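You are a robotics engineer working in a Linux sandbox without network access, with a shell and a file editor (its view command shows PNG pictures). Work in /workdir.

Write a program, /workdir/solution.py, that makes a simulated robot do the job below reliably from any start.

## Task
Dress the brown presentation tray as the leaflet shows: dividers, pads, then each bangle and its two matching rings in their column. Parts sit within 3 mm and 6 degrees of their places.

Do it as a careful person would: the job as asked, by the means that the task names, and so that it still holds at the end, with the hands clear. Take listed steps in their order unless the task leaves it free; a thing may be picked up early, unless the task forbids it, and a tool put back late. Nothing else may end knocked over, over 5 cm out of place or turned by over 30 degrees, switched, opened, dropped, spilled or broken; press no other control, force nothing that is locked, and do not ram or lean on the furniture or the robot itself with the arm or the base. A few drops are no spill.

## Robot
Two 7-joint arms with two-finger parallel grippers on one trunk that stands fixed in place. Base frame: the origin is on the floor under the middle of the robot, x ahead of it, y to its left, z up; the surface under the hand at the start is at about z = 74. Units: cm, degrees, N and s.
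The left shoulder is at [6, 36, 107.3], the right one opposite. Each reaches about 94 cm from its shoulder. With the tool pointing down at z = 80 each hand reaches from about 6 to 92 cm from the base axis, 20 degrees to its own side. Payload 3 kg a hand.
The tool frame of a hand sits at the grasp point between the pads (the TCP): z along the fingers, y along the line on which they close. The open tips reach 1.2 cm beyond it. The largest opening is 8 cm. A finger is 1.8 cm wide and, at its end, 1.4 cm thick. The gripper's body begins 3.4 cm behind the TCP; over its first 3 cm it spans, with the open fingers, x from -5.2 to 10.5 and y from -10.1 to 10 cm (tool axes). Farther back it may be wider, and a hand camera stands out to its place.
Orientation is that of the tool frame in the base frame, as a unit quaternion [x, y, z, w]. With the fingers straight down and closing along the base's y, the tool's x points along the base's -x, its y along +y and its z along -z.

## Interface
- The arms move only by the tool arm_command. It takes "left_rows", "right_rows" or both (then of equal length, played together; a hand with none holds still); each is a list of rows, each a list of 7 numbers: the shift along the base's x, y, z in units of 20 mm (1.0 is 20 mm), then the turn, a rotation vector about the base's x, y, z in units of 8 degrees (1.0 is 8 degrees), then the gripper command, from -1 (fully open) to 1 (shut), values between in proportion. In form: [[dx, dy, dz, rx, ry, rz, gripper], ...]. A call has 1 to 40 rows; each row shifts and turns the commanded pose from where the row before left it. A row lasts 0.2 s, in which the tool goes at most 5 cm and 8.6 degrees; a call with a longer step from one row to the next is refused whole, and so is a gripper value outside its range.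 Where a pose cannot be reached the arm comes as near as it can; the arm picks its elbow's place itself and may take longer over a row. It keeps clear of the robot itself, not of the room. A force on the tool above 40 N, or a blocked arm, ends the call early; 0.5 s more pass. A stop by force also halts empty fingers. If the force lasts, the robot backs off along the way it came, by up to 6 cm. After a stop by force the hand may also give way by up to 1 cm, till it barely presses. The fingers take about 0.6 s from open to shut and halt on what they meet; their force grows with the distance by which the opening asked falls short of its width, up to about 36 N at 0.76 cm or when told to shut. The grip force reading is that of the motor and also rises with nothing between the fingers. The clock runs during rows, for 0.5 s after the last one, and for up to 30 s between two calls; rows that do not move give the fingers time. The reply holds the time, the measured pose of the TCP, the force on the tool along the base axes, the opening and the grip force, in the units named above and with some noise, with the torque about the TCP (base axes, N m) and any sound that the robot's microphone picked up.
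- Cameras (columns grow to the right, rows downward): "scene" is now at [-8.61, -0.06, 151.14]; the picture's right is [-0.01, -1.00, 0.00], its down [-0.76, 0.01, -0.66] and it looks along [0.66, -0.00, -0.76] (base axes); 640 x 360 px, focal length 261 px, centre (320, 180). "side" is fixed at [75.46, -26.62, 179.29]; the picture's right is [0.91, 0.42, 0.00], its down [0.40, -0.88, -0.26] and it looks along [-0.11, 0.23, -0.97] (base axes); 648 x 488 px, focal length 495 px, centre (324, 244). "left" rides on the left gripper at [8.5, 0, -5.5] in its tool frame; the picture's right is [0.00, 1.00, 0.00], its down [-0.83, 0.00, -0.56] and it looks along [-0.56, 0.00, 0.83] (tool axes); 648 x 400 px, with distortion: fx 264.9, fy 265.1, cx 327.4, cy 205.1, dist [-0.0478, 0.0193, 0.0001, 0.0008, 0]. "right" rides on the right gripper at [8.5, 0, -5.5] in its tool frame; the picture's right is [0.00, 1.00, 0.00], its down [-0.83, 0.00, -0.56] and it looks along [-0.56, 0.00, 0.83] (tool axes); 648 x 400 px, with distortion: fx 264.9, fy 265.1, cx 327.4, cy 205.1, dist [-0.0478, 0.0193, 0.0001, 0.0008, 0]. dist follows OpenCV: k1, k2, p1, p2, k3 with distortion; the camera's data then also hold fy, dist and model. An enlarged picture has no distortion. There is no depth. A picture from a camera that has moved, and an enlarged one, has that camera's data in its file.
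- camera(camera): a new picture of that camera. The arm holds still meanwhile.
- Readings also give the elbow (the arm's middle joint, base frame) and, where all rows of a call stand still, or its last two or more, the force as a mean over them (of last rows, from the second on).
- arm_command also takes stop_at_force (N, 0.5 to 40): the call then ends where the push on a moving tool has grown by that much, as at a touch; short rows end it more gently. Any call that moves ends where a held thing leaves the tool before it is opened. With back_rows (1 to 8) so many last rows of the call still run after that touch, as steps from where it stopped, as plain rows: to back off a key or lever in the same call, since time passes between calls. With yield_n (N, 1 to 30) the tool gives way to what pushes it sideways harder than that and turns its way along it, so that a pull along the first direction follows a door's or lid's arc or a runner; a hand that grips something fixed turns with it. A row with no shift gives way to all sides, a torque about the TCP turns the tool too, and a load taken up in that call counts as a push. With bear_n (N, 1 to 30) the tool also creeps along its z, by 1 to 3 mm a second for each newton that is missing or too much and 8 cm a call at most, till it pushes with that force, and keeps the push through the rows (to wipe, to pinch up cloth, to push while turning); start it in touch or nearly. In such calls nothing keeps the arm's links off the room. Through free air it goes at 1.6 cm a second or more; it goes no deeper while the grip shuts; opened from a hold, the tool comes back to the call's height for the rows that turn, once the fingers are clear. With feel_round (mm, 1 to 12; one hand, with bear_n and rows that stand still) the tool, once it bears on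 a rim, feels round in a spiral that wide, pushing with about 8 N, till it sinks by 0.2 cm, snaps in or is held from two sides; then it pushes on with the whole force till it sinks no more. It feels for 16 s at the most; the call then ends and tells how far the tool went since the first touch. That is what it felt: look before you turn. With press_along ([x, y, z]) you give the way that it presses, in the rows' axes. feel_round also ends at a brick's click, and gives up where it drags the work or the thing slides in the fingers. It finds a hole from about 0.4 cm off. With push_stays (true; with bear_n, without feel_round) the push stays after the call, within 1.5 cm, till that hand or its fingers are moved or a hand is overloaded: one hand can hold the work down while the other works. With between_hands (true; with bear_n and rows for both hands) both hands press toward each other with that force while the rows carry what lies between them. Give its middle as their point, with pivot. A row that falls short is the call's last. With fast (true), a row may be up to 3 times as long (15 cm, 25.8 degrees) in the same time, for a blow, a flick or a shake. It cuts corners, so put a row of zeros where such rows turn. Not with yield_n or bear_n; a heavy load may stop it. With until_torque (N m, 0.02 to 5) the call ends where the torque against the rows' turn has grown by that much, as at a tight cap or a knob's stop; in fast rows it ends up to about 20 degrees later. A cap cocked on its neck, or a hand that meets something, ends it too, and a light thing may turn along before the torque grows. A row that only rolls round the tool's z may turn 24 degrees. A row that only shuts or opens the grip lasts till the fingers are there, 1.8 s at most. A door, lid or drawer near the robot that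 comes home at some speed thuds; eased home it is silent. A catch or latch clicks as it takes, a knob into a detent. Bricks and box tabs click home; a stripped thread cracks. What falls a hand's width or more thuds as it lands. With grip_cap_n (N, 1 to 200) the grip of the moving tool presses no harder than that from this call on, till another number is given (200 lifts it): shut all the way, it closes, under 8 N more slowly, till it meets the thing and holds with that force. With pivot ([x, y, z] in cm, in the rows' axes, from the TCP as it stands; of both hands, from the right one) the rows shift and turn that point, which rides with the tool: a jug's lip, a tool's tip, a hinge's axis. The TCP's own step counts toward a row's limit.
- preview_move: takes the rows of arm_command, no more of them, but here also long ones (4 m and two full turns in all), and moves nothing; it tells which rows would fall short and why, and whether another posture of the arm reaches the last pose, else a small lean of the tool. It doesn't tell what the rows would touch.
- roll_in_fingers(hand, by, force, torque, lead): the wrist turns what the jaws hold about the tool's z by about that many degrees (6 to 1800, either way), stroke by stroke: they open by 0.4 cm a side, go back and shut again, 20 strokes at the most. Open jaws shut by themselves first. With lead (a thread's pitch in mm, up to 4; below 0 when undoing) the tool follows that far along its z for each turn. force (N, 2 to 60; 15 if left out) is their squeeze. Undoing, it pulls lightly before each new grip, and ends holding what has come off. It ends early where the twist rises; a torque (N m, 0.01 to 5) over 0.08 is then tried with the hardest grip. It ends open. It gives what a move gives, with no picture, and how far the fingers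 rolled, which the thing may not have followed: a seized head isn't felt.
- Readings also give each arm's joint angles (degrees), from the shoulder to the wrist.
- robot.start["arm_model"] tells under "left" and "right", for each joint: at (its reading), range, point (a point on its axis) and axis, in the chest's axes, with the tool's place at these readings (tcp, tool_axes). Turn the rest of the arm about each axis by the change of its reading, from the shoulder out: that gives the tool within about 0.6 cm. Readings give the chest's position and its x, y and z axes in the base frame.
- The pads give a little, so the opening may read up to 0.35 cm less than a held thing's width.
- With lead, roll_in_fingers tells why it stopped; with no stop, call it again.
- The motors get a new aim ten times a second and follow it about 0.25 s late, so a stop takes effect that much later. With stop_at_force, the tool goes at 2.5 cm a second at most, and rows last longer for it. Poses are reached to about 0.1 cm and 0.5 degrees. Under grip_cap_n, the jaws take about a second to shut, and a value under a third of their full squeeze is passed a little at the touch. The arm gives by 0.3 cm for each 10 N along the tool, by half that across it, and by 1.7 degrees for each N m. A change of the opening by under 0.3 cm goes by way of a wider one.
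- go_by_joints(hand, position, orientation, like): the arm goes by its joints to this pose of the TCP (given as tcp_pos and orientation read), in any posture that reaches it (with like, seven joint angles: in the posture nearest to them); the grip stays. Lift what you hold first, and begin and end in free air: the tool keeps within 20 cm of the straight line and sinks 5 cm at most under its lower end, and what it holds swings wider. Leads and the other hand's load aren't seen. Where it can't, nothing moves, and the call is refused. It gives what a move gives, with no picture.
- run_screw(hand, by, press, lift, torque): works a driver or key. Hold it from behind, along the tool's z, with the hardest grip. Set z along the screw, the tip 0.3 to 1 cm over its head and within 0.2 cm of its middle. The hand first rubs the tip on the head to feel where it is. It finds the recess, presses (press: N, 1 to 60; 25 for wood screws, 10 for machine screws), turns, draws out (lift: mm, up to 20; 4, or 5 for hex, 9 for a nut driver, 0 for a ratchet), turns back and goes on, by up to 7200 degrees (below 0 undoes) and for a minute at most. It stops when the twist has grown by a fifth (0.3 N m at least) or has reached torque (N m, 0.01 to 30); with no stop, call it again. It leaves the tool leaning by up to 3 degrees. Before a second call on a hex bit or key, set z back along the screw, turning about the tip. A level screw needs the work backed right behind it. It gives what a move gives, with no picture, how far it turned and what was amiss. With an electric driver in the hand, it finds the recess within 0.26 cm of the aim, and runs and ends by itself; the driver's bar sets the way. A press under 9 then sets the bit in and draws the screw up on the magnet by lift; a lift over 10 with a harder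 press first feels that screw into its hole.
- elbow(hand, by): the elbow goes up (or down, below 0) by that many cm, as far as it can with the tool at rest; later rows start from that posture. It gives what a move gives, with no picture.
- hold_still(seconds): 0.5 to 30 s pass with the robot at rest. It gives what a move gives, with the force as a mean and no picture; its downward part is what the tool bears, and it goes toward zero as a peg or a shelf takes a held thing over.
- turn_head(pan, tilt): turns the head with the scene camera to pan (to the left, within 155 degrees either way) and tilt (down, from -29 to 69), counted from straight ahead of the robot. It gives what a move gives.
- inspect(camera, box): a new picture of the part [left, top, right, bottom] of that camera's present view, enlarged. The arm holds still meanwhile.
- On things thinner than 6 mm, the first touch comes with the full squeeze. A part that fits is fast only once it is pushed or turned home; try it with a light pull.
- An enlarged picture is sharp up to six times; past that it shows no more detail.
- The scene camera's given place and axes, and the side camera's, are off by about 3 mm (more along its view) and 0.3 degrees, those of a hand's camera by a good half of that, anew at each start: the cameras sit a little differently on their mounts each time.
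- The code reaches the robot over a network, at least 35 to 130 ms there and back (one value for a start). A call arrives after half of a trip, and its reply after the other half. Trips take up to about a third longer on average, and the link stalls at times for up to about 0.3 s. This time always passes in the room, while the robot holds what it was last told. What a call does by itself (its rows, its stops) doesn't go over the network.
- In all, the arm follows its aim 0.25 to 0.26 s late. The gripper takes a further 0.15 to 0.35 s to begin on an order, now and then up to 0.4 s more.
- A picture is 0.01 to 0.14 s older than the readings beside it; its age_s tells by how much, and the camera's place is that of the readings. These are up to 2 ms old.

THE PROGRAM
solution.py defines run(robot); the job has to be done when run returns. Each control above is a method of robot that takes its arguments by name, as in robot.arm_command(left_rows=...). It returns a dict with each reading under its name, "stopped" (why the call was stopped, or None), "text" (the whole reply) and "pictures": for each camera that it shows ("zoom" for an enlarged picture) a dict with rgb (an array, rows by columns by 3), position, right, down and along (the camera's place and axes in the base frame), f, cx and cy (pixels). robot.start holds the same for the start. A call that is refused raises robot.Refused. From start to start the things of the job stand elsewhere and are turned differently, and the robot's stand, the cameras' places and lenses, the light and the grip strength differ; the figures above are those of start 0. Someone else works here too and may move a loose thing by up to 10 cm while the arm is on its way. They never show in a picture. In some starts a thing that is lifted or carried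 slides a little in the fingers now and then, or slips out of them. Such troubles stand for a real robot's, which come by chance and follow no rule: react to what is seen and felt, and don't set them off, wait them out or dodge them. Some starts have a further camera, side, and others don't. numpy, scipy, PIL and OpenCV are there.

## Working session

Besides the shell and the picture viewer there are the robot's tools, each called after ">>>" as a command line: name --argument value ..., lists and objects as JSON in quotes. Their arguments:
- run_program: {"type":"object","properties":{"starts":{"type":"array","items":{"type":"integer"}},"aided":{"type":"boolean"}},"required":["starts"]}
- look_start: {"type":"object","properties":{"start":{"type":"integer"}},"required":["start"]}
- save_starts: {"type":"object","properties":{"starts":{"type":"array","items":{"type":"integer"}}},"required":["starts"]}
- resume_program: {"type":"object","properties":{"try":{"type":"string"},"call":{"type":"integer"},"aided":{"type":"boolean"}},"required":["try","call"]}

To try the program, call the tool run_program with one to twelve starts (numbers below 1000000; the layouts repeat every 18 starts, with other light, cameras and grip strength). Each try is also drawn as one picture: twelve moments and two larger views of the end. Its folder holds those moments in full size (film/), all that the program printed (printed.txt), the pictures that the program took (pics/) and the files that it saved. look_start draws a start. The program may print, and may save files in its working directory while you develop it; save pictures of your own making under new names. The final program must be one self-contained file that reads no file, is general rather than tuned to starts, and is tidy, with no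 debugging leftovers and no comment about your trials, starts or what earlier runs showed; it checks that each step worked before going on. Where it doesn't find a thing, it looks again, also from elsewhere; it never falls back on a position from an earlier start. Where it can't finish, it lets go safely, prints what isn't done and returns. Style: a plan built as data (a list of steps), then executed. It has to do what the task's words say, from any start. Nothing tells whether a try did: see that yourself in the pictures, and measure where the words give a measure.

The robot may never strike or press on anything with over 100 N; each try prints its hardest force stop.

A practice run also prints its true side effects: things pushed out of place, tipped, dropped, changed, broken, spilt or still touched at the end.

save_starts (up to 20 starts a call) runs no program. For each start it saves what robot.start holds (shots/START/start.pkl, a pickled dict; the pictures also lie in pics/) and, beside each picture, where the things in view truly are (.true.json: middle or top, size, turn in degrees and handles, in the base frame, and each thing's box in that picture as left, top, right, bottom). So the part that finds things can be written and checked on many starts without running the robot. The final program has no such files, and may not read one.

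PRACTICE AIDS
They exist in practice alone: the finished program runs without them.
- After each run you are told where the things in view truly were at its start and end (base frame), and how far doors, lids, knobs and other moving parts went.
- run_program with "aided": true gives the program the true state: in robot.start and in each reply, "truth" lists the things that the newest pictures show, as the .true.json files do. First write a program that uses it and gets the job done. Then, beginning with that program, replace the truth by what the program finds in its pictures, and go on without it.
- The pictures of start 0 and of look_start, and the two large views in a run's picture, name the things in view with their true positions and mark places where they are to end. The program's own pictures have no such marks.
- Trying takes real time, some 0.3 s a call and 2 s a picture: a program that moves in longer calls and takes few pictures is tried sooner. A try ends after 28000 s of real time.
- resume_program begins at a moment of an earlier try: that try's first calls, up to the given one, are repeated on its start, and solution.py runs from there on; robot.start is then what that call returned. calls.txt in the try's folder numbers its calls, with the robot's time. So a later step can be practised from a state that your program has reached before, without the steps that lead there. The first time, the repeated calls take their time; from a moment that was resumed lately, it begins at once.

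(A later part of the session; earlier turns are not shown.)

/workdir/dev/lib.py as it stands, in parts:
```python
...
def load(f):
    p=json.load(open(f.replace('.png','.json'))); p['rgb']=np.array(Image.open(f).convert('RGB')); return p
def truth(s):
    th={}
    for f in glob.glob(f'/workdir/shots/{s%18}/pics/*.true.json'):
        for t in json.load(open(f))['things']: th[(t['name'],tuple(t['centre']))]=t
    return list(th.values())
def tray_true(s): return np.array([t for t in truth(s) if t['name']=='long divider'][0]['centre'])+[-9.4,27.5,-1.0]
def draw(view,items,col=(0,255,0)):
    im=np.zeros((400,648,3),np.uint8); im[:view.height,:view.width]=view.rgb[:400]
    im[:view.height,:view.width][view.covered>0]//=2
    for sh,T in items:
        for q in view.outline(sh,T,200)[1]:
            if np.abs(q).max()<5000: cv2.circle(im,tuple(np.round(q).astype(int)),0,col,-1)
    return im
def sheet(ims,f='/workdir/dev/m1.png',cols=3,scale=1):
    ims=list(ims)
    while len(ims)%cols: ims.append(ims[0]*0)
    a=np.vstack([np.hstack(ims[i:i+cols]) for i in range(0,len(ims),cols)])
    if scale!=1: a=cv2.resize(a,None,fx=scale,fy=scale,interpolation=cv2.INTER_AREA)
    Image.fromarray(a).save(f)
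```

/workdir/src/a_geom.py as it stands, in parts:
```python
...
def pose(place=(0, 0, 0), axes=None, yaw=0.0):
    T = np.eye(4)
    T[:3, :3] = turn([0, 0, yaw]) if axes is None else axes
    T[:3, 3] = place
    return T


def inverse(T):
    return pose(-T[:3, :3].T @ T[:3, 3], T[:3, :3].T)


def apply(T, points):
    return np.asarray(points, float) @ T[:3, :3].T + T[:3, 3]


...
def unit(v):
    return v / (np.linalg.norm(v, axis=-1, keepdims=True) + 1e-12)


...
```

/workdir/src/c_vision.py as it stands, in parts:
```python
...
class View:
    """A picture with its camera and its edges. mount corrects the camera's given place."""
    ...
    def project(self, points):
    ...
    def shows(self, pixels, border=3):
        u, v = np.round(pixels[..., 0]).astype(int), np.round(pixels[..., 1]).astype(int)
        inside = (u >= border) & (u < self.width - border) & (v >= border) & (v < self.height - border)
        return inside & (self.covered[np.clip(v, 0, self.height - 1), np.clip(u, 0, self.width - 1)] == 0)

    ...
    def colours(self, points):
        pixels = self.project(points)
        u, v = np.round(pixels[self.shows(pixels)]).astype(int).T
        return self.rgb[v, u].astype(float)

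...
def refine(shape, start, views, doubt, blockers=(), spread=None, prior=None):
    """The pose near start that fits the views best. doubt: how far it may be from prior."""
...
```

View /workdir/dev/m1.png

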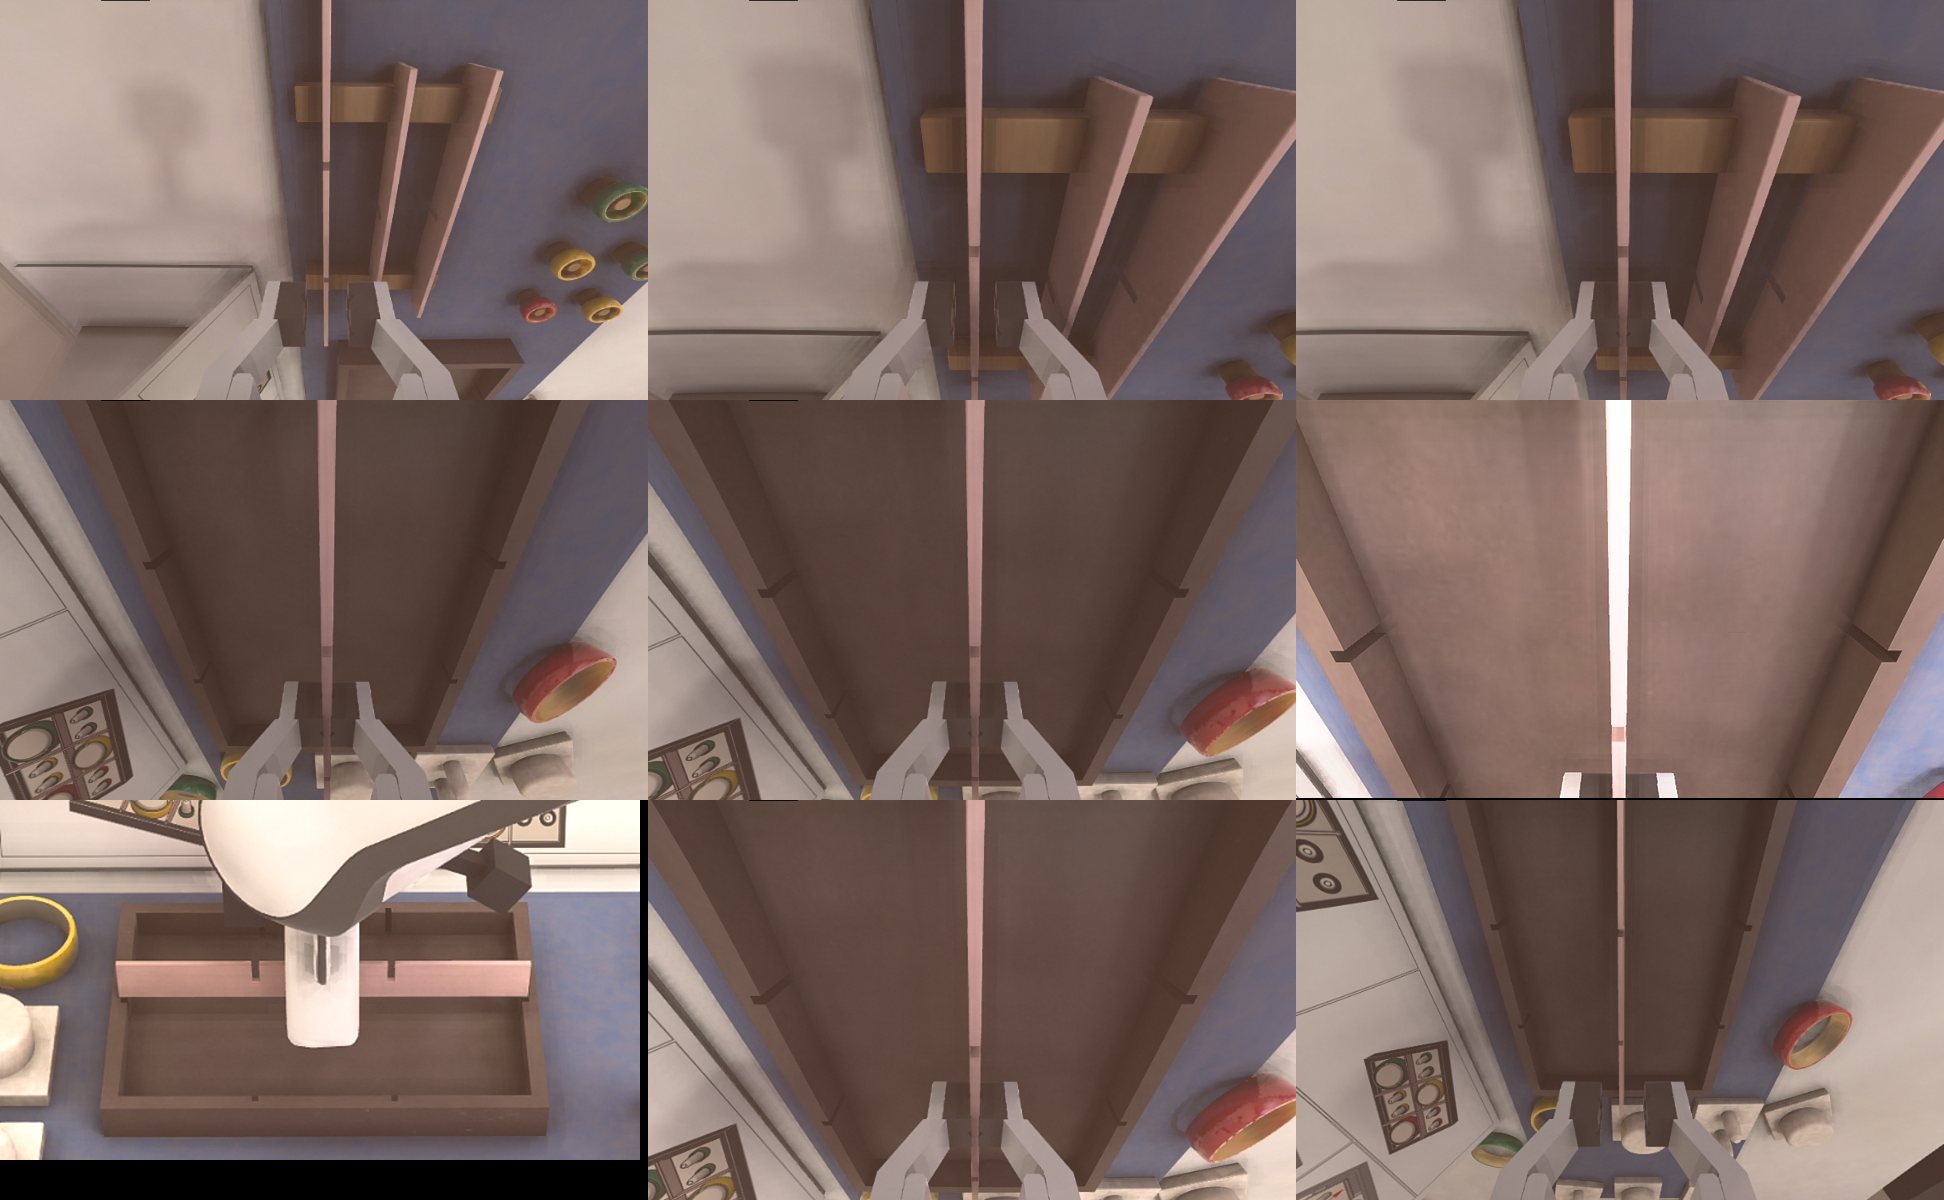

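```bash
cd /workdir && cat runs/006_start0/pics/036_right.json; echo; cat > solution.py <<'EOF'
import numpy as np
from scipy.spatial.transform import Rotation as Rot
DOWN=np.diag([-1.,1,-1])
def rv(v): return Rot.from_rotvec(np.radians(v)).as_matrix()
def tool(yaw=0,pitch=0): return rv([0,0,yaw])@rv([0,pitch,0])@DOWN
LOG=[]
class Arm:
    def __init__(s,robot,side):
        s.robot=robot; s.side=side; s.read(robot.start); s.cp=s.p.copy(); s.cR=s.R.copy(); s.g=-1
    def read(s,r):
        s.r=r; s.p=np.array(r[s.side+'_tcp_pos']); s.R=Rot.from_quat(r[s.side+'_orientation']).as_matrix()
        s.f=np.array(r[s.side+'_contact_force']); s.w=r[s.side+'_width']
    def log(s,tag):
        e=np.degrees(Rot.from_matrix(s.R@s.cR.T).as_rotvec())
        LOG.append(f"{tag} t {s.r['time_s']} cmd {np.round(s.cp,2)} got {s.p} err {np.round(s.p-s.cp,2)} {np.round(e,2)} q {s.r[s.side+'_joint angles']}")
    def go(s,p,R=None,g=None,step=3.0,hold=0,frommeas=False,tag='',**kw):
        if frommeas: s.cp=s.p.copy(); s.cR=s.R.copy()
        R=s.cR if R is None else R
        if g is not None: s.g=g
        d=np.array(p,float)-s.cp; w=np.degrees(Rot.from_matrix(R@s.cR.T).as_rotvec())
        n=int(max(1,np.ceil(np.linalg.norm(d)/step),np.ceil(np.linalg.norm(w)/7.5)))
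        rows=[[*map(float,d/n/2),*map(float,w/n/8),s.g]]*n+[[0,0,0,0,0,0,s.g]]*hold
        r=s.robot.arm_command(**{s.side+'_rows':rows},**kw)
        s.cp=np.array(p,float); s.cR=R; s.read(r); s.log(tag)
        return r
def run(robot):
    R=Arm(robot,'right')
    R.go([67,-2,84],tool(90))
    for k in range(6):
        R.read(robot.hold_still(seconds=0.5 if k<4 else 3)); R.log('still')
    for k in range(3): R.go(R.cp,tag='zero')
    for ax in range(3):
        for sg in (1,-1):
            for k in range(10): R.go(R.cp+np.eye(3)[ax]*0.03*sg,tag='xyz'[ax])
    for k in range(8): R.go(R.cp,rv([0,0,.1])@R.cR,tag='yaw')
    p=R.cp.copy()
    for k in range(3):
        R.go(p+[0,0,1],tag='up'); R.go(p,tag='down')
    for k in range(2):
        R.go(p+[1,0,0],tag='+x'); R.go(p,tag='back')
        R.go(p+[-1,0,0],tag='-x'); R.go(p,tag='back')
    for k in range(8): R.go(R.cp+[0,0,-.2],step=.1,tag='soft',stop_at_force=5)
    open('log.txt','w').write('\n'.join(LOG))
EOF
```

```text
{"position": [67.28, -8.5, 87.4], "right": [-1.0, 0.0011, 0.0005], "down": [0.0012, 0.8236, 0.5672], "along": [0.0002, 0.5672, -0.8236], "f": 264.9, "cx": 327.4, "cy": 205.1, "fy": 265.1, "dist": [-0.0478, 0.0193, 0.0001, 0.0008, 0], "model": "radial", "age_s": 0.104}
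```

>>> run_program --starts '[0]'

```text
start 0: the program ran to its end; ended at 89 s after 100 calls; force stops 0; side effects: none; picture: runs/007_start0/film.png
truly, at the start (base frame, cm): long divider middle [76.9, -27.5, 76.5], turned -90.0 degrees; short divider middle [70.5, -27.5, 76.5], turned -90.0 degrees; short divider middle [73.7, -27.5, 76.5], turned -90.0 degrees; bangle pad middle [46.3, 19.7, 75.6], turned -151.0 degrees; red resin bangle middle [51.2, 6.0, 75.7], turned 93.0 degrees; ring pad middle [54.1, 39.3, 77.0], turned -95.0 degrees; yellow resin ring middle [60.5, -23.5, 76.4], turned -90.0 degrees; yellow resin ring middle [55.5, -18.5, 76.4], turned -90.0 degrees; bangle pad middle [65.0, 18.7, 76.6], turned -90.0 degrees; green resin bangle middle [84.0, 27.2, 74.8], turned -154.0 degrees; ring pad middle [74.3, 38.7, 77.0], turned 79.0 degrees; red resin ring middle [55.5, -28.5, 76.4], turned -90.0 degrees; red resin ring middle [60.5, -18.5, 76.4], turned -90.0 degrees; bangle pad middle [65.0, 37.5, 76.6], turned -90.0 degrees; yellow resin bangle middle [74.0, 17.9, 75.8], turned 69.0 degrees; ring pad middle [56.0, 18.7, 77.0], turned -90.0 degrees
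truly, at the end (base frame, cm): long divider middle [76.9, -27.5, 76.5], turned -90.0 degrees; short divider middle [70.5, -27.5, 76.5], turned -90.0 degrees; short divider middle [73.7, -27.5, 76.5], turned -90.0 degrees; bangle pad middle [46.3, 19.7, 75.6], turned -151.0 degrees; red resin bangle middle [51.2, 6.0, 75.7], turned 93.0 degrees; ring pad middle [54.1, 39.3, 77.0], turned -95.0 degrees; yellow resin ring middle [60.5, -23.5, 76.4], turned -90.0 degrees; yellow resin ring middle [55.5, -18.5, 76.4], turned -90.0 degrees; bangle pad middle [65.0, 18.7, 76.6], turned -90.0 degrees; green resin bangle middle [84.0, 27.2, 74.8], turned -154.0 degrees; ring pad middle [74.3, 38.7, 77.0], turned 79.0 degrees; red resin ring middle [55.5, -28.5, 76.4], turned -90.0 degrees; red resin ring middle [60.5, -18.5, 76.4], turned -90.0 degrees; bangle pad middle [65.0, 37.5, 76.6], turned -90.0 degrees; yellow resin bangle middle [74.0, 17.9, 75.8], turned 69.0 degrees; ring pad middle [56.0, 18.7, 77.0], turned -90.0 degrees
```

```bash
cd /workdir && cut -c1-170 runs/007_start0/log.txt | sed 's/cmd//; s/  */ /g; s/got.*err/err/'
```

```text
 t 3.0 [67. -2. 84.] err [0.07 0.09 0.25] [-0.32 0.32 0.08] q [15.8, 44.0, 16.1, 89.8, -15.0, 48.8, -52.5]
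still t 4.1 [67. -2. 84.] err [0.02 0.12 0.22] [-0.24 0.24 -0.16] q [15.8, 43.9, 16.1, 90.0, -15.0, 48.5, -52.2]
still t 5.1 [67. -2. 84.] err [0.02 0.11 0.22] [-0.24 0.24 -0.16] q [15.8, 43.9, 16.1, 90.0, -14.9, 48.5, -52.2]
still t 6.2 [67. -2. 84.] err [0.02 0.11 0.22] [-0.24 0.24 -0.16] q [15.8, 43.9, 16.1, 90.0, -14.9, 48.5, -52.2]
still t 7.2 [67. -2. 84.] err [0.02 0.11 0.22] [-0.24 0.24 -0.16] q [15.8, 43.9, 16.1, 90.0, -14.9, 48.5, -52.2]
still t 10.8 [67. -2. 84.] err [0.02 0.11 0.22] [-0.24 0.24 -0.16] q [15.8, 43.9, 16.1, 90.0, -14.9, 48.5, -52.2]
still t 14.3 [67. -2. 84.] err [0.02 0.11 0.22] [-0.24 0.24 -0.16] q [15.8, 43.9, 16.1, 90.0, -14.9, 48.5, -52.2]
zero t 15.1 [67. -2. 84.] err [0.02 0.11 0.22] [-0.24 0.24 -0.16] q [15.8, 43.9, 16.1, 90.0, -14.9, 48.5, -52.2]
zero t 15.8 [67. -2. 84.] err [0.02 0.11 0.22] [-0.24 0.24 -0.16] q [15.8, 43.9, 16.1, 90.0, -14.9, 48.5, -52.2]
zero t 16.6 [67. -2. 84.] err [0.02 0.11 0.22] [-0.24 0.24 -0.16] q [15.8, 43.9, 16.1, 90.0, -14.9, 48.5, -52.2]
x t 17.3 [67.03 -2. 84. ] err [-0.01 0.11 0.22] [-0.24 0.24 -0.16] q [15.8, 43.9, 16.1, 90.0, -14.9, 48.5, -52.2]
x t 18.1 [67.06 -2. 84. ] err [-0.04 0.11 0.22] [-0.24 0.24 -0.16] q [15.8, 43.9, 16.1, 90.0, -14.9, 48.5, -52.2]
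x t 18.8 [67.09 -2. 84. ] err [ 0.03 -0.02 0.2 ] [-0.24 0.24 -0.16] q [15.7, 44.0, 16.1, 89.9, -14.9, 48.6, -52.4]
x t 19.6 [67.12 -2. 84. ] err [-0.01 0.01 0.08] [-0.24 0.24 -0.16] q [15.8, 44.1, 16.0, 89.9, -15.0, 48.5, -52.4]
x t 20.3 [67.15 -2. 84. ] err [-0.04 0.01 0.08] [-0.24 0.24 -0.16] q [15.8, 44.1, 16.1, 89.9, -15.0, 48.5, -52.4]
x t 21.0 [67.18 -2. 84. ] err [-0.07 0.01 0.09] [-0.24 0.24 -0.16] q [15.8, 44.1, 16.1, 89.9, -15.0, 48.5, -52.4]
x t 21.8 [67.21 -2. 84. ] err [-0.1 0.01 0.08] [-0.24 0.24 -0.16] q [15.8, 44.1, 16.1, 89.9, -15.0, 48.5, -52.4]
x t 22.5 [67.24 -2. 84. ] err [-0.05 0.01 0. ] [-0.24 0.24 -0.16] q [15.8, 44.3, 16.0, 89.6, -15.0, 48.6, -52.4]
x t 23.3 [67.27 -2. 84. ] err [ 0.02 0.08 -0.02] [-0.16 0.32 -0.16] q [15.9, 44.5, 16.0, 89.2, -15.0, 48.8, -52.4]
x t 24.0 [67.3 -2. 84. ] err [-0. 0.04 0.03] [-0.24 0.24 -0.16] q [15.8, 44.4, 16.0, 89.3, -15.0, 48.7, -52.4]
x t 24.8 [67.27 -2. 84. ] err [0.03 0.04 0.03] [-0.24 0.24 -0.16] q [15.8, 44.4, 16.0, 89.3, -15.0, 48.7, -52.4]
x t 25.5 [67.24 -2. 84. ] err [0.06 0.05 0.03] [-0.24 0.24 -0.16] q [15.8, 44.4, 16.0, 89.3, -15.0, 48.7, -52.4]
x t 26.3 [67.21 -2. 84. ] err [-0.03 0.05 0.04] [-0.24 0.24 -0.16] q [15.8, 44.3, 16.0, 89.6, -15.0, 48.5, -52.3]
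x t 27.0 [67.18 -2. 84. ] err [0. 0.05 0.03] [-0.24 0.24 -0.16] q [15.8, 44.3, 16.0, 89.6, -15.0, 48.6, -52.4]
x t 27.8 [67.15 -2. 84. ] err [0.03 0.04 0.03] [-0.24 0.24 -0.16] q [15.8, 44.3, 16.0, 89.6, -15.0, 48.6, -52.4]
x t 28.5 [67.12 -2. 84. ] err [-0.01 -0.06 0.06] [-0.24 0.24 -0.16] q [15.7, 44.0, 16.0, 90.0, -15.0, 48.3, -52.4]
x t 29.2 [67.09 -2. 84. ] err [0.01 0.06 0.07] [-0.24 0.24 -0.16] q [15.8, 44.1, 16.0, 89.8, -15.0, 48.5, -52.3]
x t 30.0 [67.06 -2. 84. ] err [0.05 0.05 0.07] [-0.24 0.24 -0.16] q [15.8, 44.1, 16.0, 89.8, -15.0, 48.5, -52.3]
x t 30.8 [67.03 -2. 84. ] err [0.08 0.05 0.07] [-0.24 0.24 -0.16] q [15.8, 44.1, 16.0, 89.8, -15.0, 48.5, -52.3]
x t 31.5 [67. -2. 84.] err [0.11 0.06 0.07] [-0.24 0.24 -0.16] q [15.8, 44.1, 16.0, 89.8, -15.0, 48.5, -52.3]
y t 32.2 [67. -1.97 84. ] err [0.11 0.03 0.07] [-0.24 0.24 -0.16] q [15.8, 44.1, 16.0, 89.8, -15.0, 48.5, -52.3]
y t 33.0 [67. -1.94 84. ] err [ 0.08 0.09 -0.06] [-0.16 0.32 -0.16] q [15.9, 44.3, 16.0, 89.6, -15.0, 48.5, -52.2]
y t 33.8 [67. -1.91 84. ] err [ 0. 0.08 -0.02] [-0.24 0.24 -0.16] q [15.9, 44.1, 16.0, 89.9, -15.0, 48.3, -52.2]
y t 34.5 [67. -1.88 84. ] err [-0.01 0.05 -0.04] [-0.24 0.24 -0.16] q [15.9, 44.2, 16.0, 89.9, -15.0, 48.4, -52.2]
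y t 35.2 [67. -1.85 84. ] err [ 0.01 -0.01 0.08] [-0.24 0.24 -0.16] q [15.9, 44.1, 16.1, 89.9, -15.0, 48.5, -52.2]
y t 36.0 [67. -1.82 84. ] err [ 0. -0.04 0.07] [-0.24 0.24 -0.16] q [15.9, 44.1, 16.1, 89.9, -15.0, 48.4, -52.2]
y t 36.7 [67. -1.79 84. ] err [-0.01 0.06 0.05] [-0.24 0.24 -0.16] q [16.0, 44.2, 16.1, 89.8, -15.0, 48.5, -52.1]
y t 37.5 [67. -1.76 84. ] err [-0.01 0.02 0.06] [-0.24 0.24 -0.16] q [16.0, 44.2, 16.1, 89.8, -15.0, 48.5, -52.1]
y t 38.2 [67. -1.73 84. ] err [ 0. -0.01 0.06] [-0.24 0.24 -0.16] q [16.0, 44.2, 16.1, 89.8, -15.0, 48.5, -52.1]
y t 39.0 [67. -1.7 84. ] err [ 0. -0.04 0.06] [-0.24 0.24 -0.16] q [16.0, 44.2, 16.1, 89.8, -15.0, 48.5, -52.1]
y t 39.7 [67. -1.73 84. ] err [-0.01 -0.01 0.06] [-0.24 0.24 -0.16] q [16.0, 44.2, 16.1, 89.8, -15.0, 48.5, -52.1]
y t 40.5 [67. -1.76 84. ] err [0. 0.02 0.06] [-0.24 0.24 -0.16] q [16.0, 44.2, 16.1, 89.8, -15.0, 48.5, -52.1]
y t 41.2 [67. -1.79 84. ] err [-0.01 0.05 0.06] [-0.24 0.24 -0.16] q [16.0, 44.2, 16.1, 89.8, -15.0, 48.5, -52.1]
y t 42.0 [67. -1.82 84. ] err [ 0.04 -0.01 0.07] [-0.24 0.24 -0.16] q [15.9, 44.1, 16.1, 89.9, -15.0, 48.4, -52.2]
y t 42.7 [67. -1.85 84. ] err [0.03 0.03 0.06] [-0.24 0.24 -0.16] q [15.9, 44.1, 16.1, 89.9, -15.0, 48.5, -52.2]
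y t 43.5 [67. -1.88 84. ] err [0.02 0.06 0.06] [-0.24 0.24 -0.16] q [15.9, 44.1, 16.1, 89.9, -15.0, 48.4, -52.2]
y t 44.2 [67. -1.91 84. ] err [0.03 0.09 0.06] [-0.24 0.24 -0.16] q [15.9, 44.1, 16.1, 89.9, -15.0, 48.5, -52.2]
y t 45.0 [67. -1.94 84. ] err [ 0. 0. -0.06] [-0.24 0.24 -0.16] q [15.8, 44.1, 16.0, 90.0, -15.0, 48.3, -52.2]
y t 45.7 [67. -1.97 84. ] err [-0.01 0.04 -0.06] [-0.24 0.24 -0.16] q [15.8, 44.1, 16.0, 90.0, -15.0, 48.3, -52.2]
y t 46.5 [67. -2. 84.] err [0.02 0.05 0.07] [-0.24 0.24 -0.16] q [15.8, 44.0, 16.1, 90.1, -15.0, 48.4, -52.2]
z t 47.2 [67. -2. 84.03] err [0.01 0. 0.03] [-0.24 0.24 -0.16] q [15.8, 43.9, 16.1, 90.2, -15.0, 48.3, -52.3]
z t 47.9 [67. -2. 84.06] err [ 0. 0.01 -0.02] [-0.24 0.24 -0.16] q [15.8, 43.9, 16.1, 90.1, -15.0, 48.3, -52.3]
z t 48.7 [67. -2. 84.09] err [-0.02 0. 0.06] [-0.24 0.24 -0.16] q [15.8, 43.8, 16.1, 90.2, -15.0, 48.4, -52.3]
z t 49.4 [67. -2. 84.12] err [-0.02 0. 0.02] [-0.24 0.24 -0.16] q [15.8, 43.8, 16.1, 90.2, -15.0, 48.4, -52.3]
z t 50.2 [67. -2. 84.15] err [-0.02 0. -0.01] [-0.24 0.24 -0.16] q [15.8, 43.8, 16.1, 90.2, -15.0, 48.4, -52.3]
z t 50.9 [67. -2. 84.18] err [-0.01 0.12 0.07] [-0.24 0.24 -0.16] q [15.8, 43.8, 16.1, 90.0, -15.0, 48.6, -52.2]
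z t 51.7 [67. -2. 84.21] err [-0.02 0.02 0.04] [-0.24 0.24 -0.16] q [15.7, 43.7, 16.1, 90.2, -14.9, 48.5, -52.3]
z t 52.4 [67. -2. 84.24] err [-0.03 0.03 0.01] [-0.24 0.24 -0.16] q [15.8, 43.7, 16.1, 90.2, -14.9, 48.5, -52.3]
z t 53.2 [67. -2. 84.27] err [-0.03 0.03 -0.02] [-0.24 0.24 -0.16] q [15.8, 43.7, 16.1, 90.2, -14.9, 48.5, -52.3]
z t 53.9 [67. -2. 84.3] err [-0.03 0.03 -0.05] [-0.24 0.24 -0.16] q [15.8, 43.7, 16.1, 90.2, -14.9, 48.5, -52.3]
z t 54.7 [67. -2. 84.27] err [-0.03 0.03 -0.02] [-0.24 0.24 -0.16] q [15.8, 43.7, 16.1, 90.2, -14.9, 48.5, -52.3]
z t 55.5 [67. -2. 84.24] err [-0.03 0.03 0.01] [-0.24 0.24 -0.16] q [15.8, 43.7, 16.1, 90.2, -14.9, 48.5, -52.3]
z t 56.2 [67. -2. 84.21] err [-0.03 0.03 0.04] [-0.24 0.24 -0.16] q [15.8, 43.7, 16.1, 90.2, -14.9, 48.5, -52.3]
z t 57.0 [67. -2. 84.18] err [-0.03 0.03 0.07] [-0.24 0.24 -0.16] q [15.8, 43.7, 16.1, 90.2, -14.9, 48.5, -52.3]
z t 57.7 [67. -2. 84.15] err [-0.02 0.03 0.03] [-0.24 0.24 -0.16] q [15.8, 43.9, 16.1, 90.1, -15.0, 48.4, -52.3]
z t 58.5 [67. -2. 84.12] err [-0.02 0.03 0.06] [-0.24 0.24 -0.16] q [15.8, 43.8, 16.1, 90.1, -15.0, 48.4, -52.3]
z t 59.2 [67. -2. 84.09] err [-0.02 0.03 0.09] [-0.24 0.24 -0.16] q [15.8, 43.8, 16.1, 90.1, -15.0, 48.4, -52.3]
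z t 60.0 [67. -2. 84.06] err [ 0.01 0.02 -0.02] [-0.24 0.24 -0.16] q [15.8, 44.0, 16.1, 90.1, -15.0, 48.3, -52.3]
z t 60.7 [67. -2. 84.03] err [0.01 0.02 0.02] [-0.24 0.24 -0.16] q [15.8, 43.9, 16.1, 90.1, -15.0, 48.3, -52.3]
z t 61.5 [67. -2. 84.] err [0. 0.02 0.05] [-0.24 0.24 -0.16] q [15.8, 43.9, 16.1, 90.1, -15.0, 48.3, -52.3]
yaw t 62.2 [67. -2. 84.] err [0. 0.02 0.05] [-0.24 0.24 -0.26] q [15.8, 43.9, 16.1, 90.1, -15.0, 48.3, -52.3]
yaw t 63.0 [67. -2. 84.] err [0. 0.02 0.05] [-0.24 0.24 -0.36] q [15.8, 43.9, 16.1, 90.1, -15.0, 48.3, -52.3]
yaw t 63.7 [67. -2. 84.] err [0.01 0.01 0.06] [-0.16 0.16 0.1 ] q [15.7, 44.0, 16.2, 90.1, -15.1, 48.4, -52.7]
yaw t 64.4 [67. -2. 84.] err [0. 0.02 0.05] [-0.16 0.16 0. ] q [15.7, 44.0, 16.2, 90.1, -15.1, 48.4, -52.7]
yaw t 65.2 [67. -2. 84.] err [0.01 0.02 0.06] [-0.16 0.16 -0.1 ] q [15.7, 44.0, 16.2, 90.1, -15.1, 48.4, -52.7]
yaw t 66.0 [67. -2. 84.] err [0.01 0.02 0.06] [-0.16 0.16 -0.2 ] q [15.7, 44.0, 16.2, 90.1, -15.1, 48.4, -52.7]
yaw t 66.7 [67. -2. 84.] err [0.01 0.02 0.06] [-0.16 0.16 -0.3 ] q [15.7, 44.0, 16.2, 90.1, -15.1, 48.4, -52.7]
yaw t 67.5 [67. -2. 84.] err [0.08 0. 0.06] [-0.16 0.16 0.09] q [15.6, 44.1, 16.2, 89.9, -15.2, 48.5, -53.2]
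up t 68.2 [67. -2. 85.] err [ 0.08 -0.03 0.02] [-0.16 0.32 0.09] q [15.4, 43.1, 16.5, 90.1, -14.9, 49.3, -53.4]
down t 68.9 [67. -2. 84.] err [ 0.01 -0.02 0.11] [-0.16 0.16 0.09] q [15.6, 43.9, 16.3, 90.2, -15.2, 48.3, -53.2]
up t 69.7 [67. -2. 85.] err [-0.03 -0.01 -0.04] [-0.16 0.16 0.09] q [15.4, 43.1, 16.5, 90.3, -15.0, 49.1, -53.3]
down t 71.2 [67. -2. 84.] err [ 0.01 -0.02 0.06] [-0.16 0.16 0.09] q [15.6, 44.0, 16.3, 90.1, -15.2, 48.4, -53.2]
up t 72.7 [67. -2. 85.] err [0.03 0.07 0.14] [-0.16 0.16 0.09] q [15.5, 43.0, 16.5, 90.1, -14.9, 49.4, -53.3]
down t 73.4 [67. -2. 84.] err [0.03 0.11 0.21] [-0.16 0.16 0.09] q [15.7, 44.0, 16.3, 89.9, -15.2, 48.5, -53.1]
+x t 74.2 [68. -2. 84.] err [-0.02 -0.01 0.04] [-0.16 0.32 0.09] q [15.6, 45.5, 16.2, 87.4, -15.2, 49.6, -53.8]
back t 74.9 [67. -2. 84.] err [0.11 0.01 0.01] [-0.24 0.08 0.09] q [15.6, 44.1, 16.3, 90.0, -15.2, 48.3, -53.2]
-x t 75.7 [66. -2. 84.] err [0.04 0.01 0.06] [-0.16 0.16 0.09] q [15.6, 42.6, 16.4, 92.7, -15.3, 47.2, -52.5]
back t 76.4 [67. -2. 84.] err [0.04 0.04 0.08] [-0.16 0.32 0.09] q [15.6, 44.1, 16.3, 89.9, -15.2, 48.5, -53.2]
+x t 77.2 [68. -2. 84.] err [0. 0.04 0.02] [-0.16 0.32 0.09] q [15.7, 45.6, 16.2, 87.3, -15.2, 49.6, -53.7]
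back t 77.9 [67. -2. 84.] err [0.04 0.01 0.07] [-0.24 0.08 0.09] q [15.6, 43.9, 16.3, 90.2, -15.3, 48.2, -53.1]
-x t 78.7 [66. -2. 84.] err [0.1 0. 0.06] [-0.16 0.16 0.09] q [15.6, 42.7, 16.4, 92.5, -15.3, 47.3, -52.6]
back t 79.4 [67. -2. 84.] err [-0.01 0.04 0. ] [-0.16 0.32 0.09] q [15.6, 44.1, 16.3, 90.1, -15.2, 48.4, -53.1]
soft t 80.5 [67. -2. 83.8] err [-0.01 0.03 0.12] [-0.16 0.16 0.09] q [15.6, 44.1, 16.3, 90.1, -15.3, 48.3, -53.1]
soft t 81.7 [67. -2. 83.6] err [0.01 0.06 0.01] [-0.16 0.16 0.09] q [15.7, 44.5, 16.2, 90.0, -15.4, 48.0, -53.1]
soft t 82.8 [67. -2. 83.4] err [ 0.08 0.04 -0.04] [-0.16 0.16 0.09] q [15.7, 44.8, 16.2, 89.8, -15.4, 47.9, -53.1]
soft t 84.0 [67. -2. 83.2] err [ 0.09 0.04 -0.05] [-0.16 0.16 0.09] q [15.7, 45.1, 16.1, 89.7, -15.5, 47.7, -53.0]
soft t 85.1 [67. -2. 83.] err [ 0.07 0.06 -0.08] [-0.16 0.16 0.09] q [15.8, 45.3, 16.0, 89.7, -15.5, 47.5, -53.0]
soft t 86.3 [67. -2. 82.8] err [ 0.07 0.04 -0.09] [-0.16 0.16 0.09] q [15.8, 45.5, 16.0, 89.7, -15.6, 47.4, -53.0]
soft t 87.4 [67. -2. 82.6] err [ 0.01 0.03 -0.06] [-0.16 0.16 0.09] q [15.8, 45.5, 16.0, 89.8, -15.7, 47.1, -52.9]
soft t 88.6 [67. -2. 82.4] err [ 0.01 0.05 -0.09] [-0.16 0.16 0.09] q [15.9, 45.8, 15.9, 89.7, -15.7, 47.0, -52.9]
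```

```bash
cd /workdir
cat > dev/t2.py <<'EOF'
from lib import *
def stretch(p,side,lean):
    sh=np.array([6,36*side,107.3]); d=unit((p-sh)*[1,1,0])
    up=np.cos(np.radians(lean))*np.array([0,0,1.])-np.sin(np.radians(lean))*d
    w=p+20.7*up-sh; a=w@up; r=np.linalg.norm(w-a*up)
    return np.hypot(a,r-8.8)
def need(p,side):
    for l in range(0,60,1):
        if stretch(np.array(p,float),side,l)<71.0: return l
    return 99
for s in range(18):
    c=tray_true(s); o=f'{s} tray {c[:2]} L cells'
    o+=str([need(c+[x,y,3.4],1) for x in (3.75,-3.75) for y in (7.5,0,-7.5)])+' R '+str([need(c+[x,y,3.4],-1) for x in (3.75,-3.75) for y in (7.5,0,-7.5)])
    seen=set(); q=[]
    for t in truth(s):
        k=tuple(np.round(t['centre'][:2]))
        if k in seen: continue
        seen.add(k)
        if 'pad' in t['name'] or 'bangle' in t['name']:
            n=need(np.array(t['centre'])+[0,0,1],1)
            if n: q.append((t['name'][:8],n))
        if 'long' in t['name']: q.append(('long',need(np.array(t['centre'])+[0,0,1],-1)))
    print(o,q)
# top-down rectified scene picture
ims=[]
for s in (0,1):
    v=View(load(f'/workdir/runs/003_start{s}/pics/002_scene.png')); c=tray_true(s)
    X,Y=np.meshgrid(np.arange(45,-45,-.125),np.arange(75,-60,-.125),indexing='ij')
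    P=np.stack([X+c[0],Y+c[1],X*0+75],-1); q=v.project(P).astype(np.float32)
    im=cv2.remap(v.rgb,q[...,0],q[...,1],cv2.INTER_CUBIC)
    for x in range(-40,41,10): cv2.line(im,(0,int((45-x)*8)),(12,int((45-x)*8)),(255,0,0)); cv2.putText(im,str(x),(14,int((45-x)*8)+4),0,.4,(255,0,0))
    for y in range(-50,71,10): cv2.line(im,(int((75-y)*8),0),(int((75-y)*8),12),(255,0,0)); cv2.putText(im,str(y),(int((75-y)*8)-8,24),0,.4,(255,0,0))
    ims.append(im)
sheet(ims[:1],cols=1)
EOF
cd dev && python t2.py
```

```text
0 tray [67.5  0. ] L cells[0, 0, 0, 0, 0, 0] R [0, 0, 0, 0, 0, 0] [('long', 0)]
1 tray [77.5  5. ] L cells[0, 7, 17, 0, 0, 0] R [99, 22, 10, 13, 0, 0] [('long', 9), ('red resi', 6), ('yellow r', 30)]
2 tray [62.5  5. ] L cells[0, 0, 0, 0, 0, 0] R [0, 0, 0, 0, 0, 0] [('long', 0)]
3 tray [67.5  0. ] L cells[0, 0, 0, 0, 0, 0] R [0, 0, 0, 0, 0, 0] [('long', 0)]
4 tray [72.5 -5. ] L cells[0, 6, 21, 0, 0, 0] R [3, 0, 0, 0, 0, 0] [('long', 0), ('green re', 3), ('yellow r', 18)]
5 tray [62.5  5. ] L cells[0, 0, 0, 0, 0, 0] R [0, 0, 0, 0, 0, 0] [('long', 0)]
6 tray [62.5  5. ] L cells[0, 0, 0, 0, 0, 0] R [0, 0, 0, 0, 0, 0] [('long', 0)]
7 tray [62.5 -5. ] L cells[0, 0, 0, 0, 0, 0] R [0, 0, 0, 0, 0, 0] [('long', 0)]
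8 tray [67.5  5. ] L cells[0, 0, 0, 0, 0, 0] R [6, 0, 0, 0, 0, 0] [('long', 0)]
9 tray [67.5 -5. ] L cells[0, 0, 6, 0, 0, 0] R [0, 0, 0, 0, 0, 0] [('long', 0), ('green re', 1)]
10 tray [62.5  5. ] L cells[0, 0, 0, 0, 0, 0] R [0, 0, 0, 0, 0, 0] [('long', 0)]
11 tray [67.5 -5. ] L cells[0, 0, 6, 0, 0, 0] R [0, 0, 0, 0, 0, 0] [('long', 0)]
12 tray [72.5  0. ] L cells[0, 0, 11, 0, 0, 0] R [11, 0, 0, 0, 0, 0] [('long', 0), ('green re', 14)]
13 tray [67.5  5. ] L cells[0, 0, 0, 0, 0, 0] R [6, 0, 0, 0, 0, 0] [('long', 0)]
14 tray [72.5 -5. ] L cells[0, 6, 21, 0, 0, 0] R [3, 0, 0, 0, 0, 0] [('long', 0), ('green re', 10)]
15 tray [67.5  5. ] L cells[0, 0, 0, 0, 0, 0] R [6, 0, 0, 0, 0, 0] [('long', 0)]
16 tray [62.5  5. ] L cells[0, 0, 0, 0, 0, 0] R [0, 0, 0, 0, 0, 0] [('long', 0)]
17 tray [72.5  5. ] L cells[0, 0, 3, 0, 0, 0] R [21, 6, 0, 0, 0, 0] [('long', 0), ('green re', 3)]
```

View /workdir/dev/m1.png

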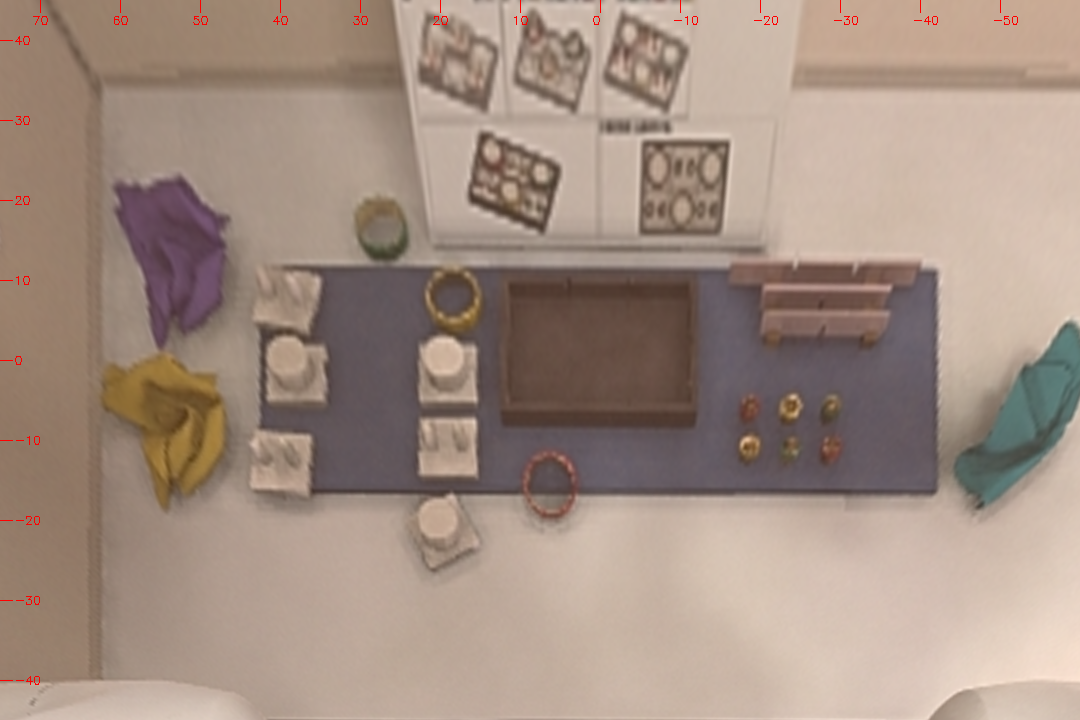

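```bash
cd /workdir/dev && cat > t3.py <<'EOF'
from lib import *
import collections
st=collections.defaultdict(list); ims=[]
def chroma(c):
    l=np.log(c+10); return np.stack([l[...,0]-l[...,1],l[...,1]-l[...,2]],-1)
for s in range(18):
    d=f'/workdir/runs/003_start{s}/pics/' if s<9 else f'/workdir/runs/005_start{s}/pics/'
    fs=['004_zoom','005_zoom'] if s<9 else ['006_zoom','008_zoom','010_left','013_left','018_right','020_right']
    for f in fs:
        v=View(load(d+f+'.png')); cam=f.split('_')[1]
        st['white',cam].append(chroma(np.percentile(v.rgb.reshape(-1,3),85,axis=0)))
        for t in truth(s):
            if 'resin' not in t['name']: continue
            K=BANGLE if 'bangle' in t['name'] else RING
            T=pose(t['centre'])
            if not v.shows(v.project(T[:3,3]),25): continue
            fit=refine(K.shape,T,[v],[.5,.5,.3,6,6,.1])
            if fit.quality<.4: st['lowq',K.name,cam].append(np.array([fit.quality,0])); continue
            R=K.shape.high[0]; a=np.linspace(0,6.28,40); e=apply(inverse(fit.pose),v.eye)
            P=np.vstack([np.stack([R*np.cos(a),R*np.sin(a),a*0+z*K.rest],1) for z in (-.3,.1,.5)])
            P=P[(unit(e-P)[:,:2]*unit(P[:,:2])).sum(1)>.3]
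            c=v.colours(apply(fit.pose,P))
            if len(c)>5: st[t['name'],cam].append(np.median(chroma(c),0)); st['q',K.name,cam].append(np.array([fit.quality,0]))
        if s==9 or s==12: ims.append(draw(v,[]))
for k in sorted(st):
    a=np.array(st[k]); print(k,len(a),'min',a.min(0),'med',np.median(a,0),'max',a.max(0))
sheet(ims,cols=3,scale=.8)
EOF
python t3.py
```

```text
Traceback (most recent call last):
  File "/workdir/dev/t3.py", line 10, in <module>
    v=View(load(d+f+'.png')); cam=f.split('_')[1]
           ~~~~^^^^^^^^^^^^
  File "/workdir/dev/lib.py", line 7, in load
    p=json.load(open(f.replace('.png','.json'))); p['rgb']=np.array(Image.open(f).convert('RGB')); return p
                ~~~~^^^^^^^^^^^^^^^^^^^^^^^^^^^
FileNotFoundError: [Errno 2] No such file or directory: '/workdir/runs/005_start15/pics/013_left.json'
```

View /workdir/dev/m1.png

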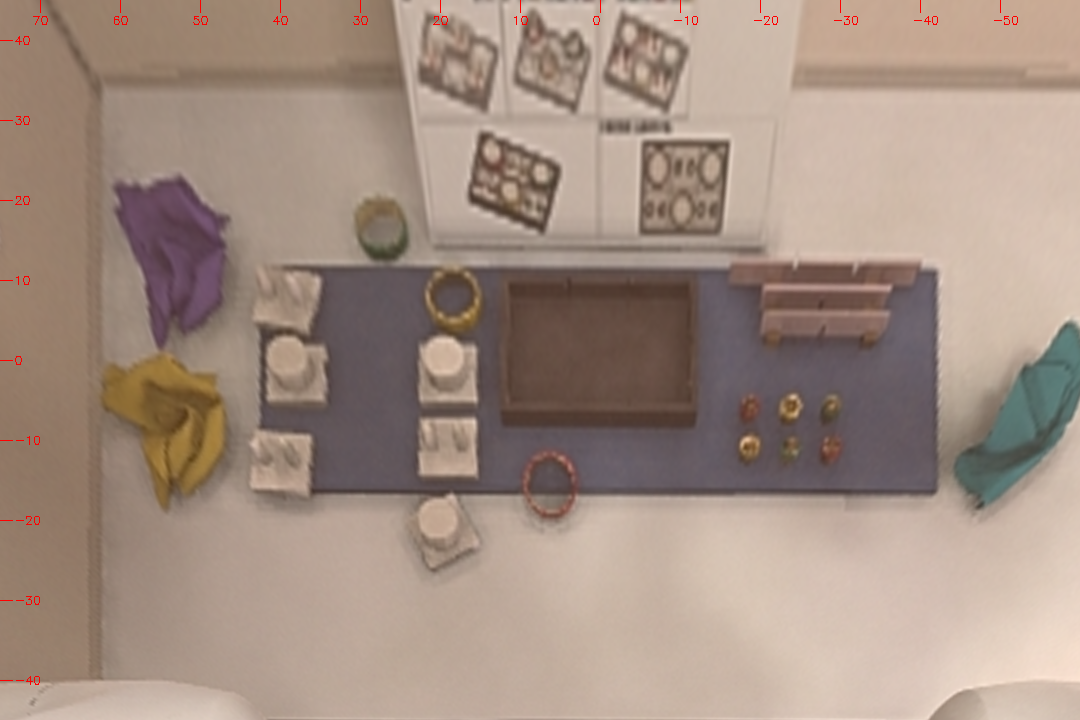

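```bash
cd /workdir/dev && sed -i "s/^    fs=.*/    fs=['004_zoom','005_zoom'] if s<9 else ['006_zoom','008_zoom']+[os.path.basename(x)[:-4] for x in sorted(glob.glob(d+'0[12]*t.png'))]/" t3.py && python t3.py
```

```text
('green resin bangle', 'left') 18 min [-0.19  0.2 ] med [-0.03  0.26] max [0.14 0.36]
('green resin bangle', 'right') 2 min [-0.03  0.24] med [-0.02  0.26] max [-0.01  0.27]
('green resin bangle', 'zoom') 18 min [-0.13  0.2 ] med [-0.03  0.27] max [0.07 0.31]
('lowq', 'ring', 'zoom') 3 min [0.3 0. ] med [0.37 0.  ] max [0.38 0.  ]
('q', 'bangle', 'left') 42 min [0.42 0.  ] med [0.61 0.  ] max [0.76 0.  ]
('q', 'bangle', 'right') 15 min [0.54 0.  ] med [0.67 0.  ] max [0.79 0.  ]
('q', 'bangle', 'zoom') 55 min [0.47 0.  ] med [0.67 0.  ] max [0.74 0.  ]
('q', 'ring', 'right') 31 min [0.48 0.  ] med [0.63 0.  ] max [0.79 0.  ]
('q', 'ring', 'zoom') 71 min [0.47 0.  ] med [0.61 0.  ] max [0.76 0.  ]
('red resin bangle', 'left') 11 min [0.38 0.03] med [0.57 0.08] max [0.69 0.13]
('red resin bangle', 'right') 6 min [0.5  0.07] med [0.53 0.09] max [0.68 0.1 ]
('red resin bangle', 'zoom') 19 min [0.17 0.05] med [0.6  0.09] max [0.68 0.15]
('red resin ring', 'right') 18 min [0.5  0.02] med [0.58 0.06] max [0.7 0.1]
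('red resin ring', 'zoom') 34 min [0.42 0.03] med [0.6  0.09] max [0.7  0.12]
('white', 'left') 18 min [0.07 0.05] med [0.09 0.11] max [0.18 0.16]
('white', 'right') 18 min [0.05 0.03] med [0.1 0.1] max [0.14 0.13]
('white', 'zoom') 36 min [0.   0.04] med [0.08 0.09] max [0.14 0.15]
('yellow resin bangle', 'left') 13 min [0.22 0.49] med [0.24 0.62] max [0.33 0.82]
('yellow resin bangle', 'right') 7 min [0.21 0.56] med [0.24 0.62] max [0.27 0.79]
('yellow resin bangle', 'zoom') 18 min [0.17 0.53] med [0.23 0.67] max [0.29 0.79]
('yellow resin ring', 'right') 13 min [0.22 0.4 ] med [0.25 0.5 ] max [0.29 0.57]
('yellow resin ring', 'zoom') 37 min [0.17 0.54] med [0.23 0.62] max [0.3  0.72]
```

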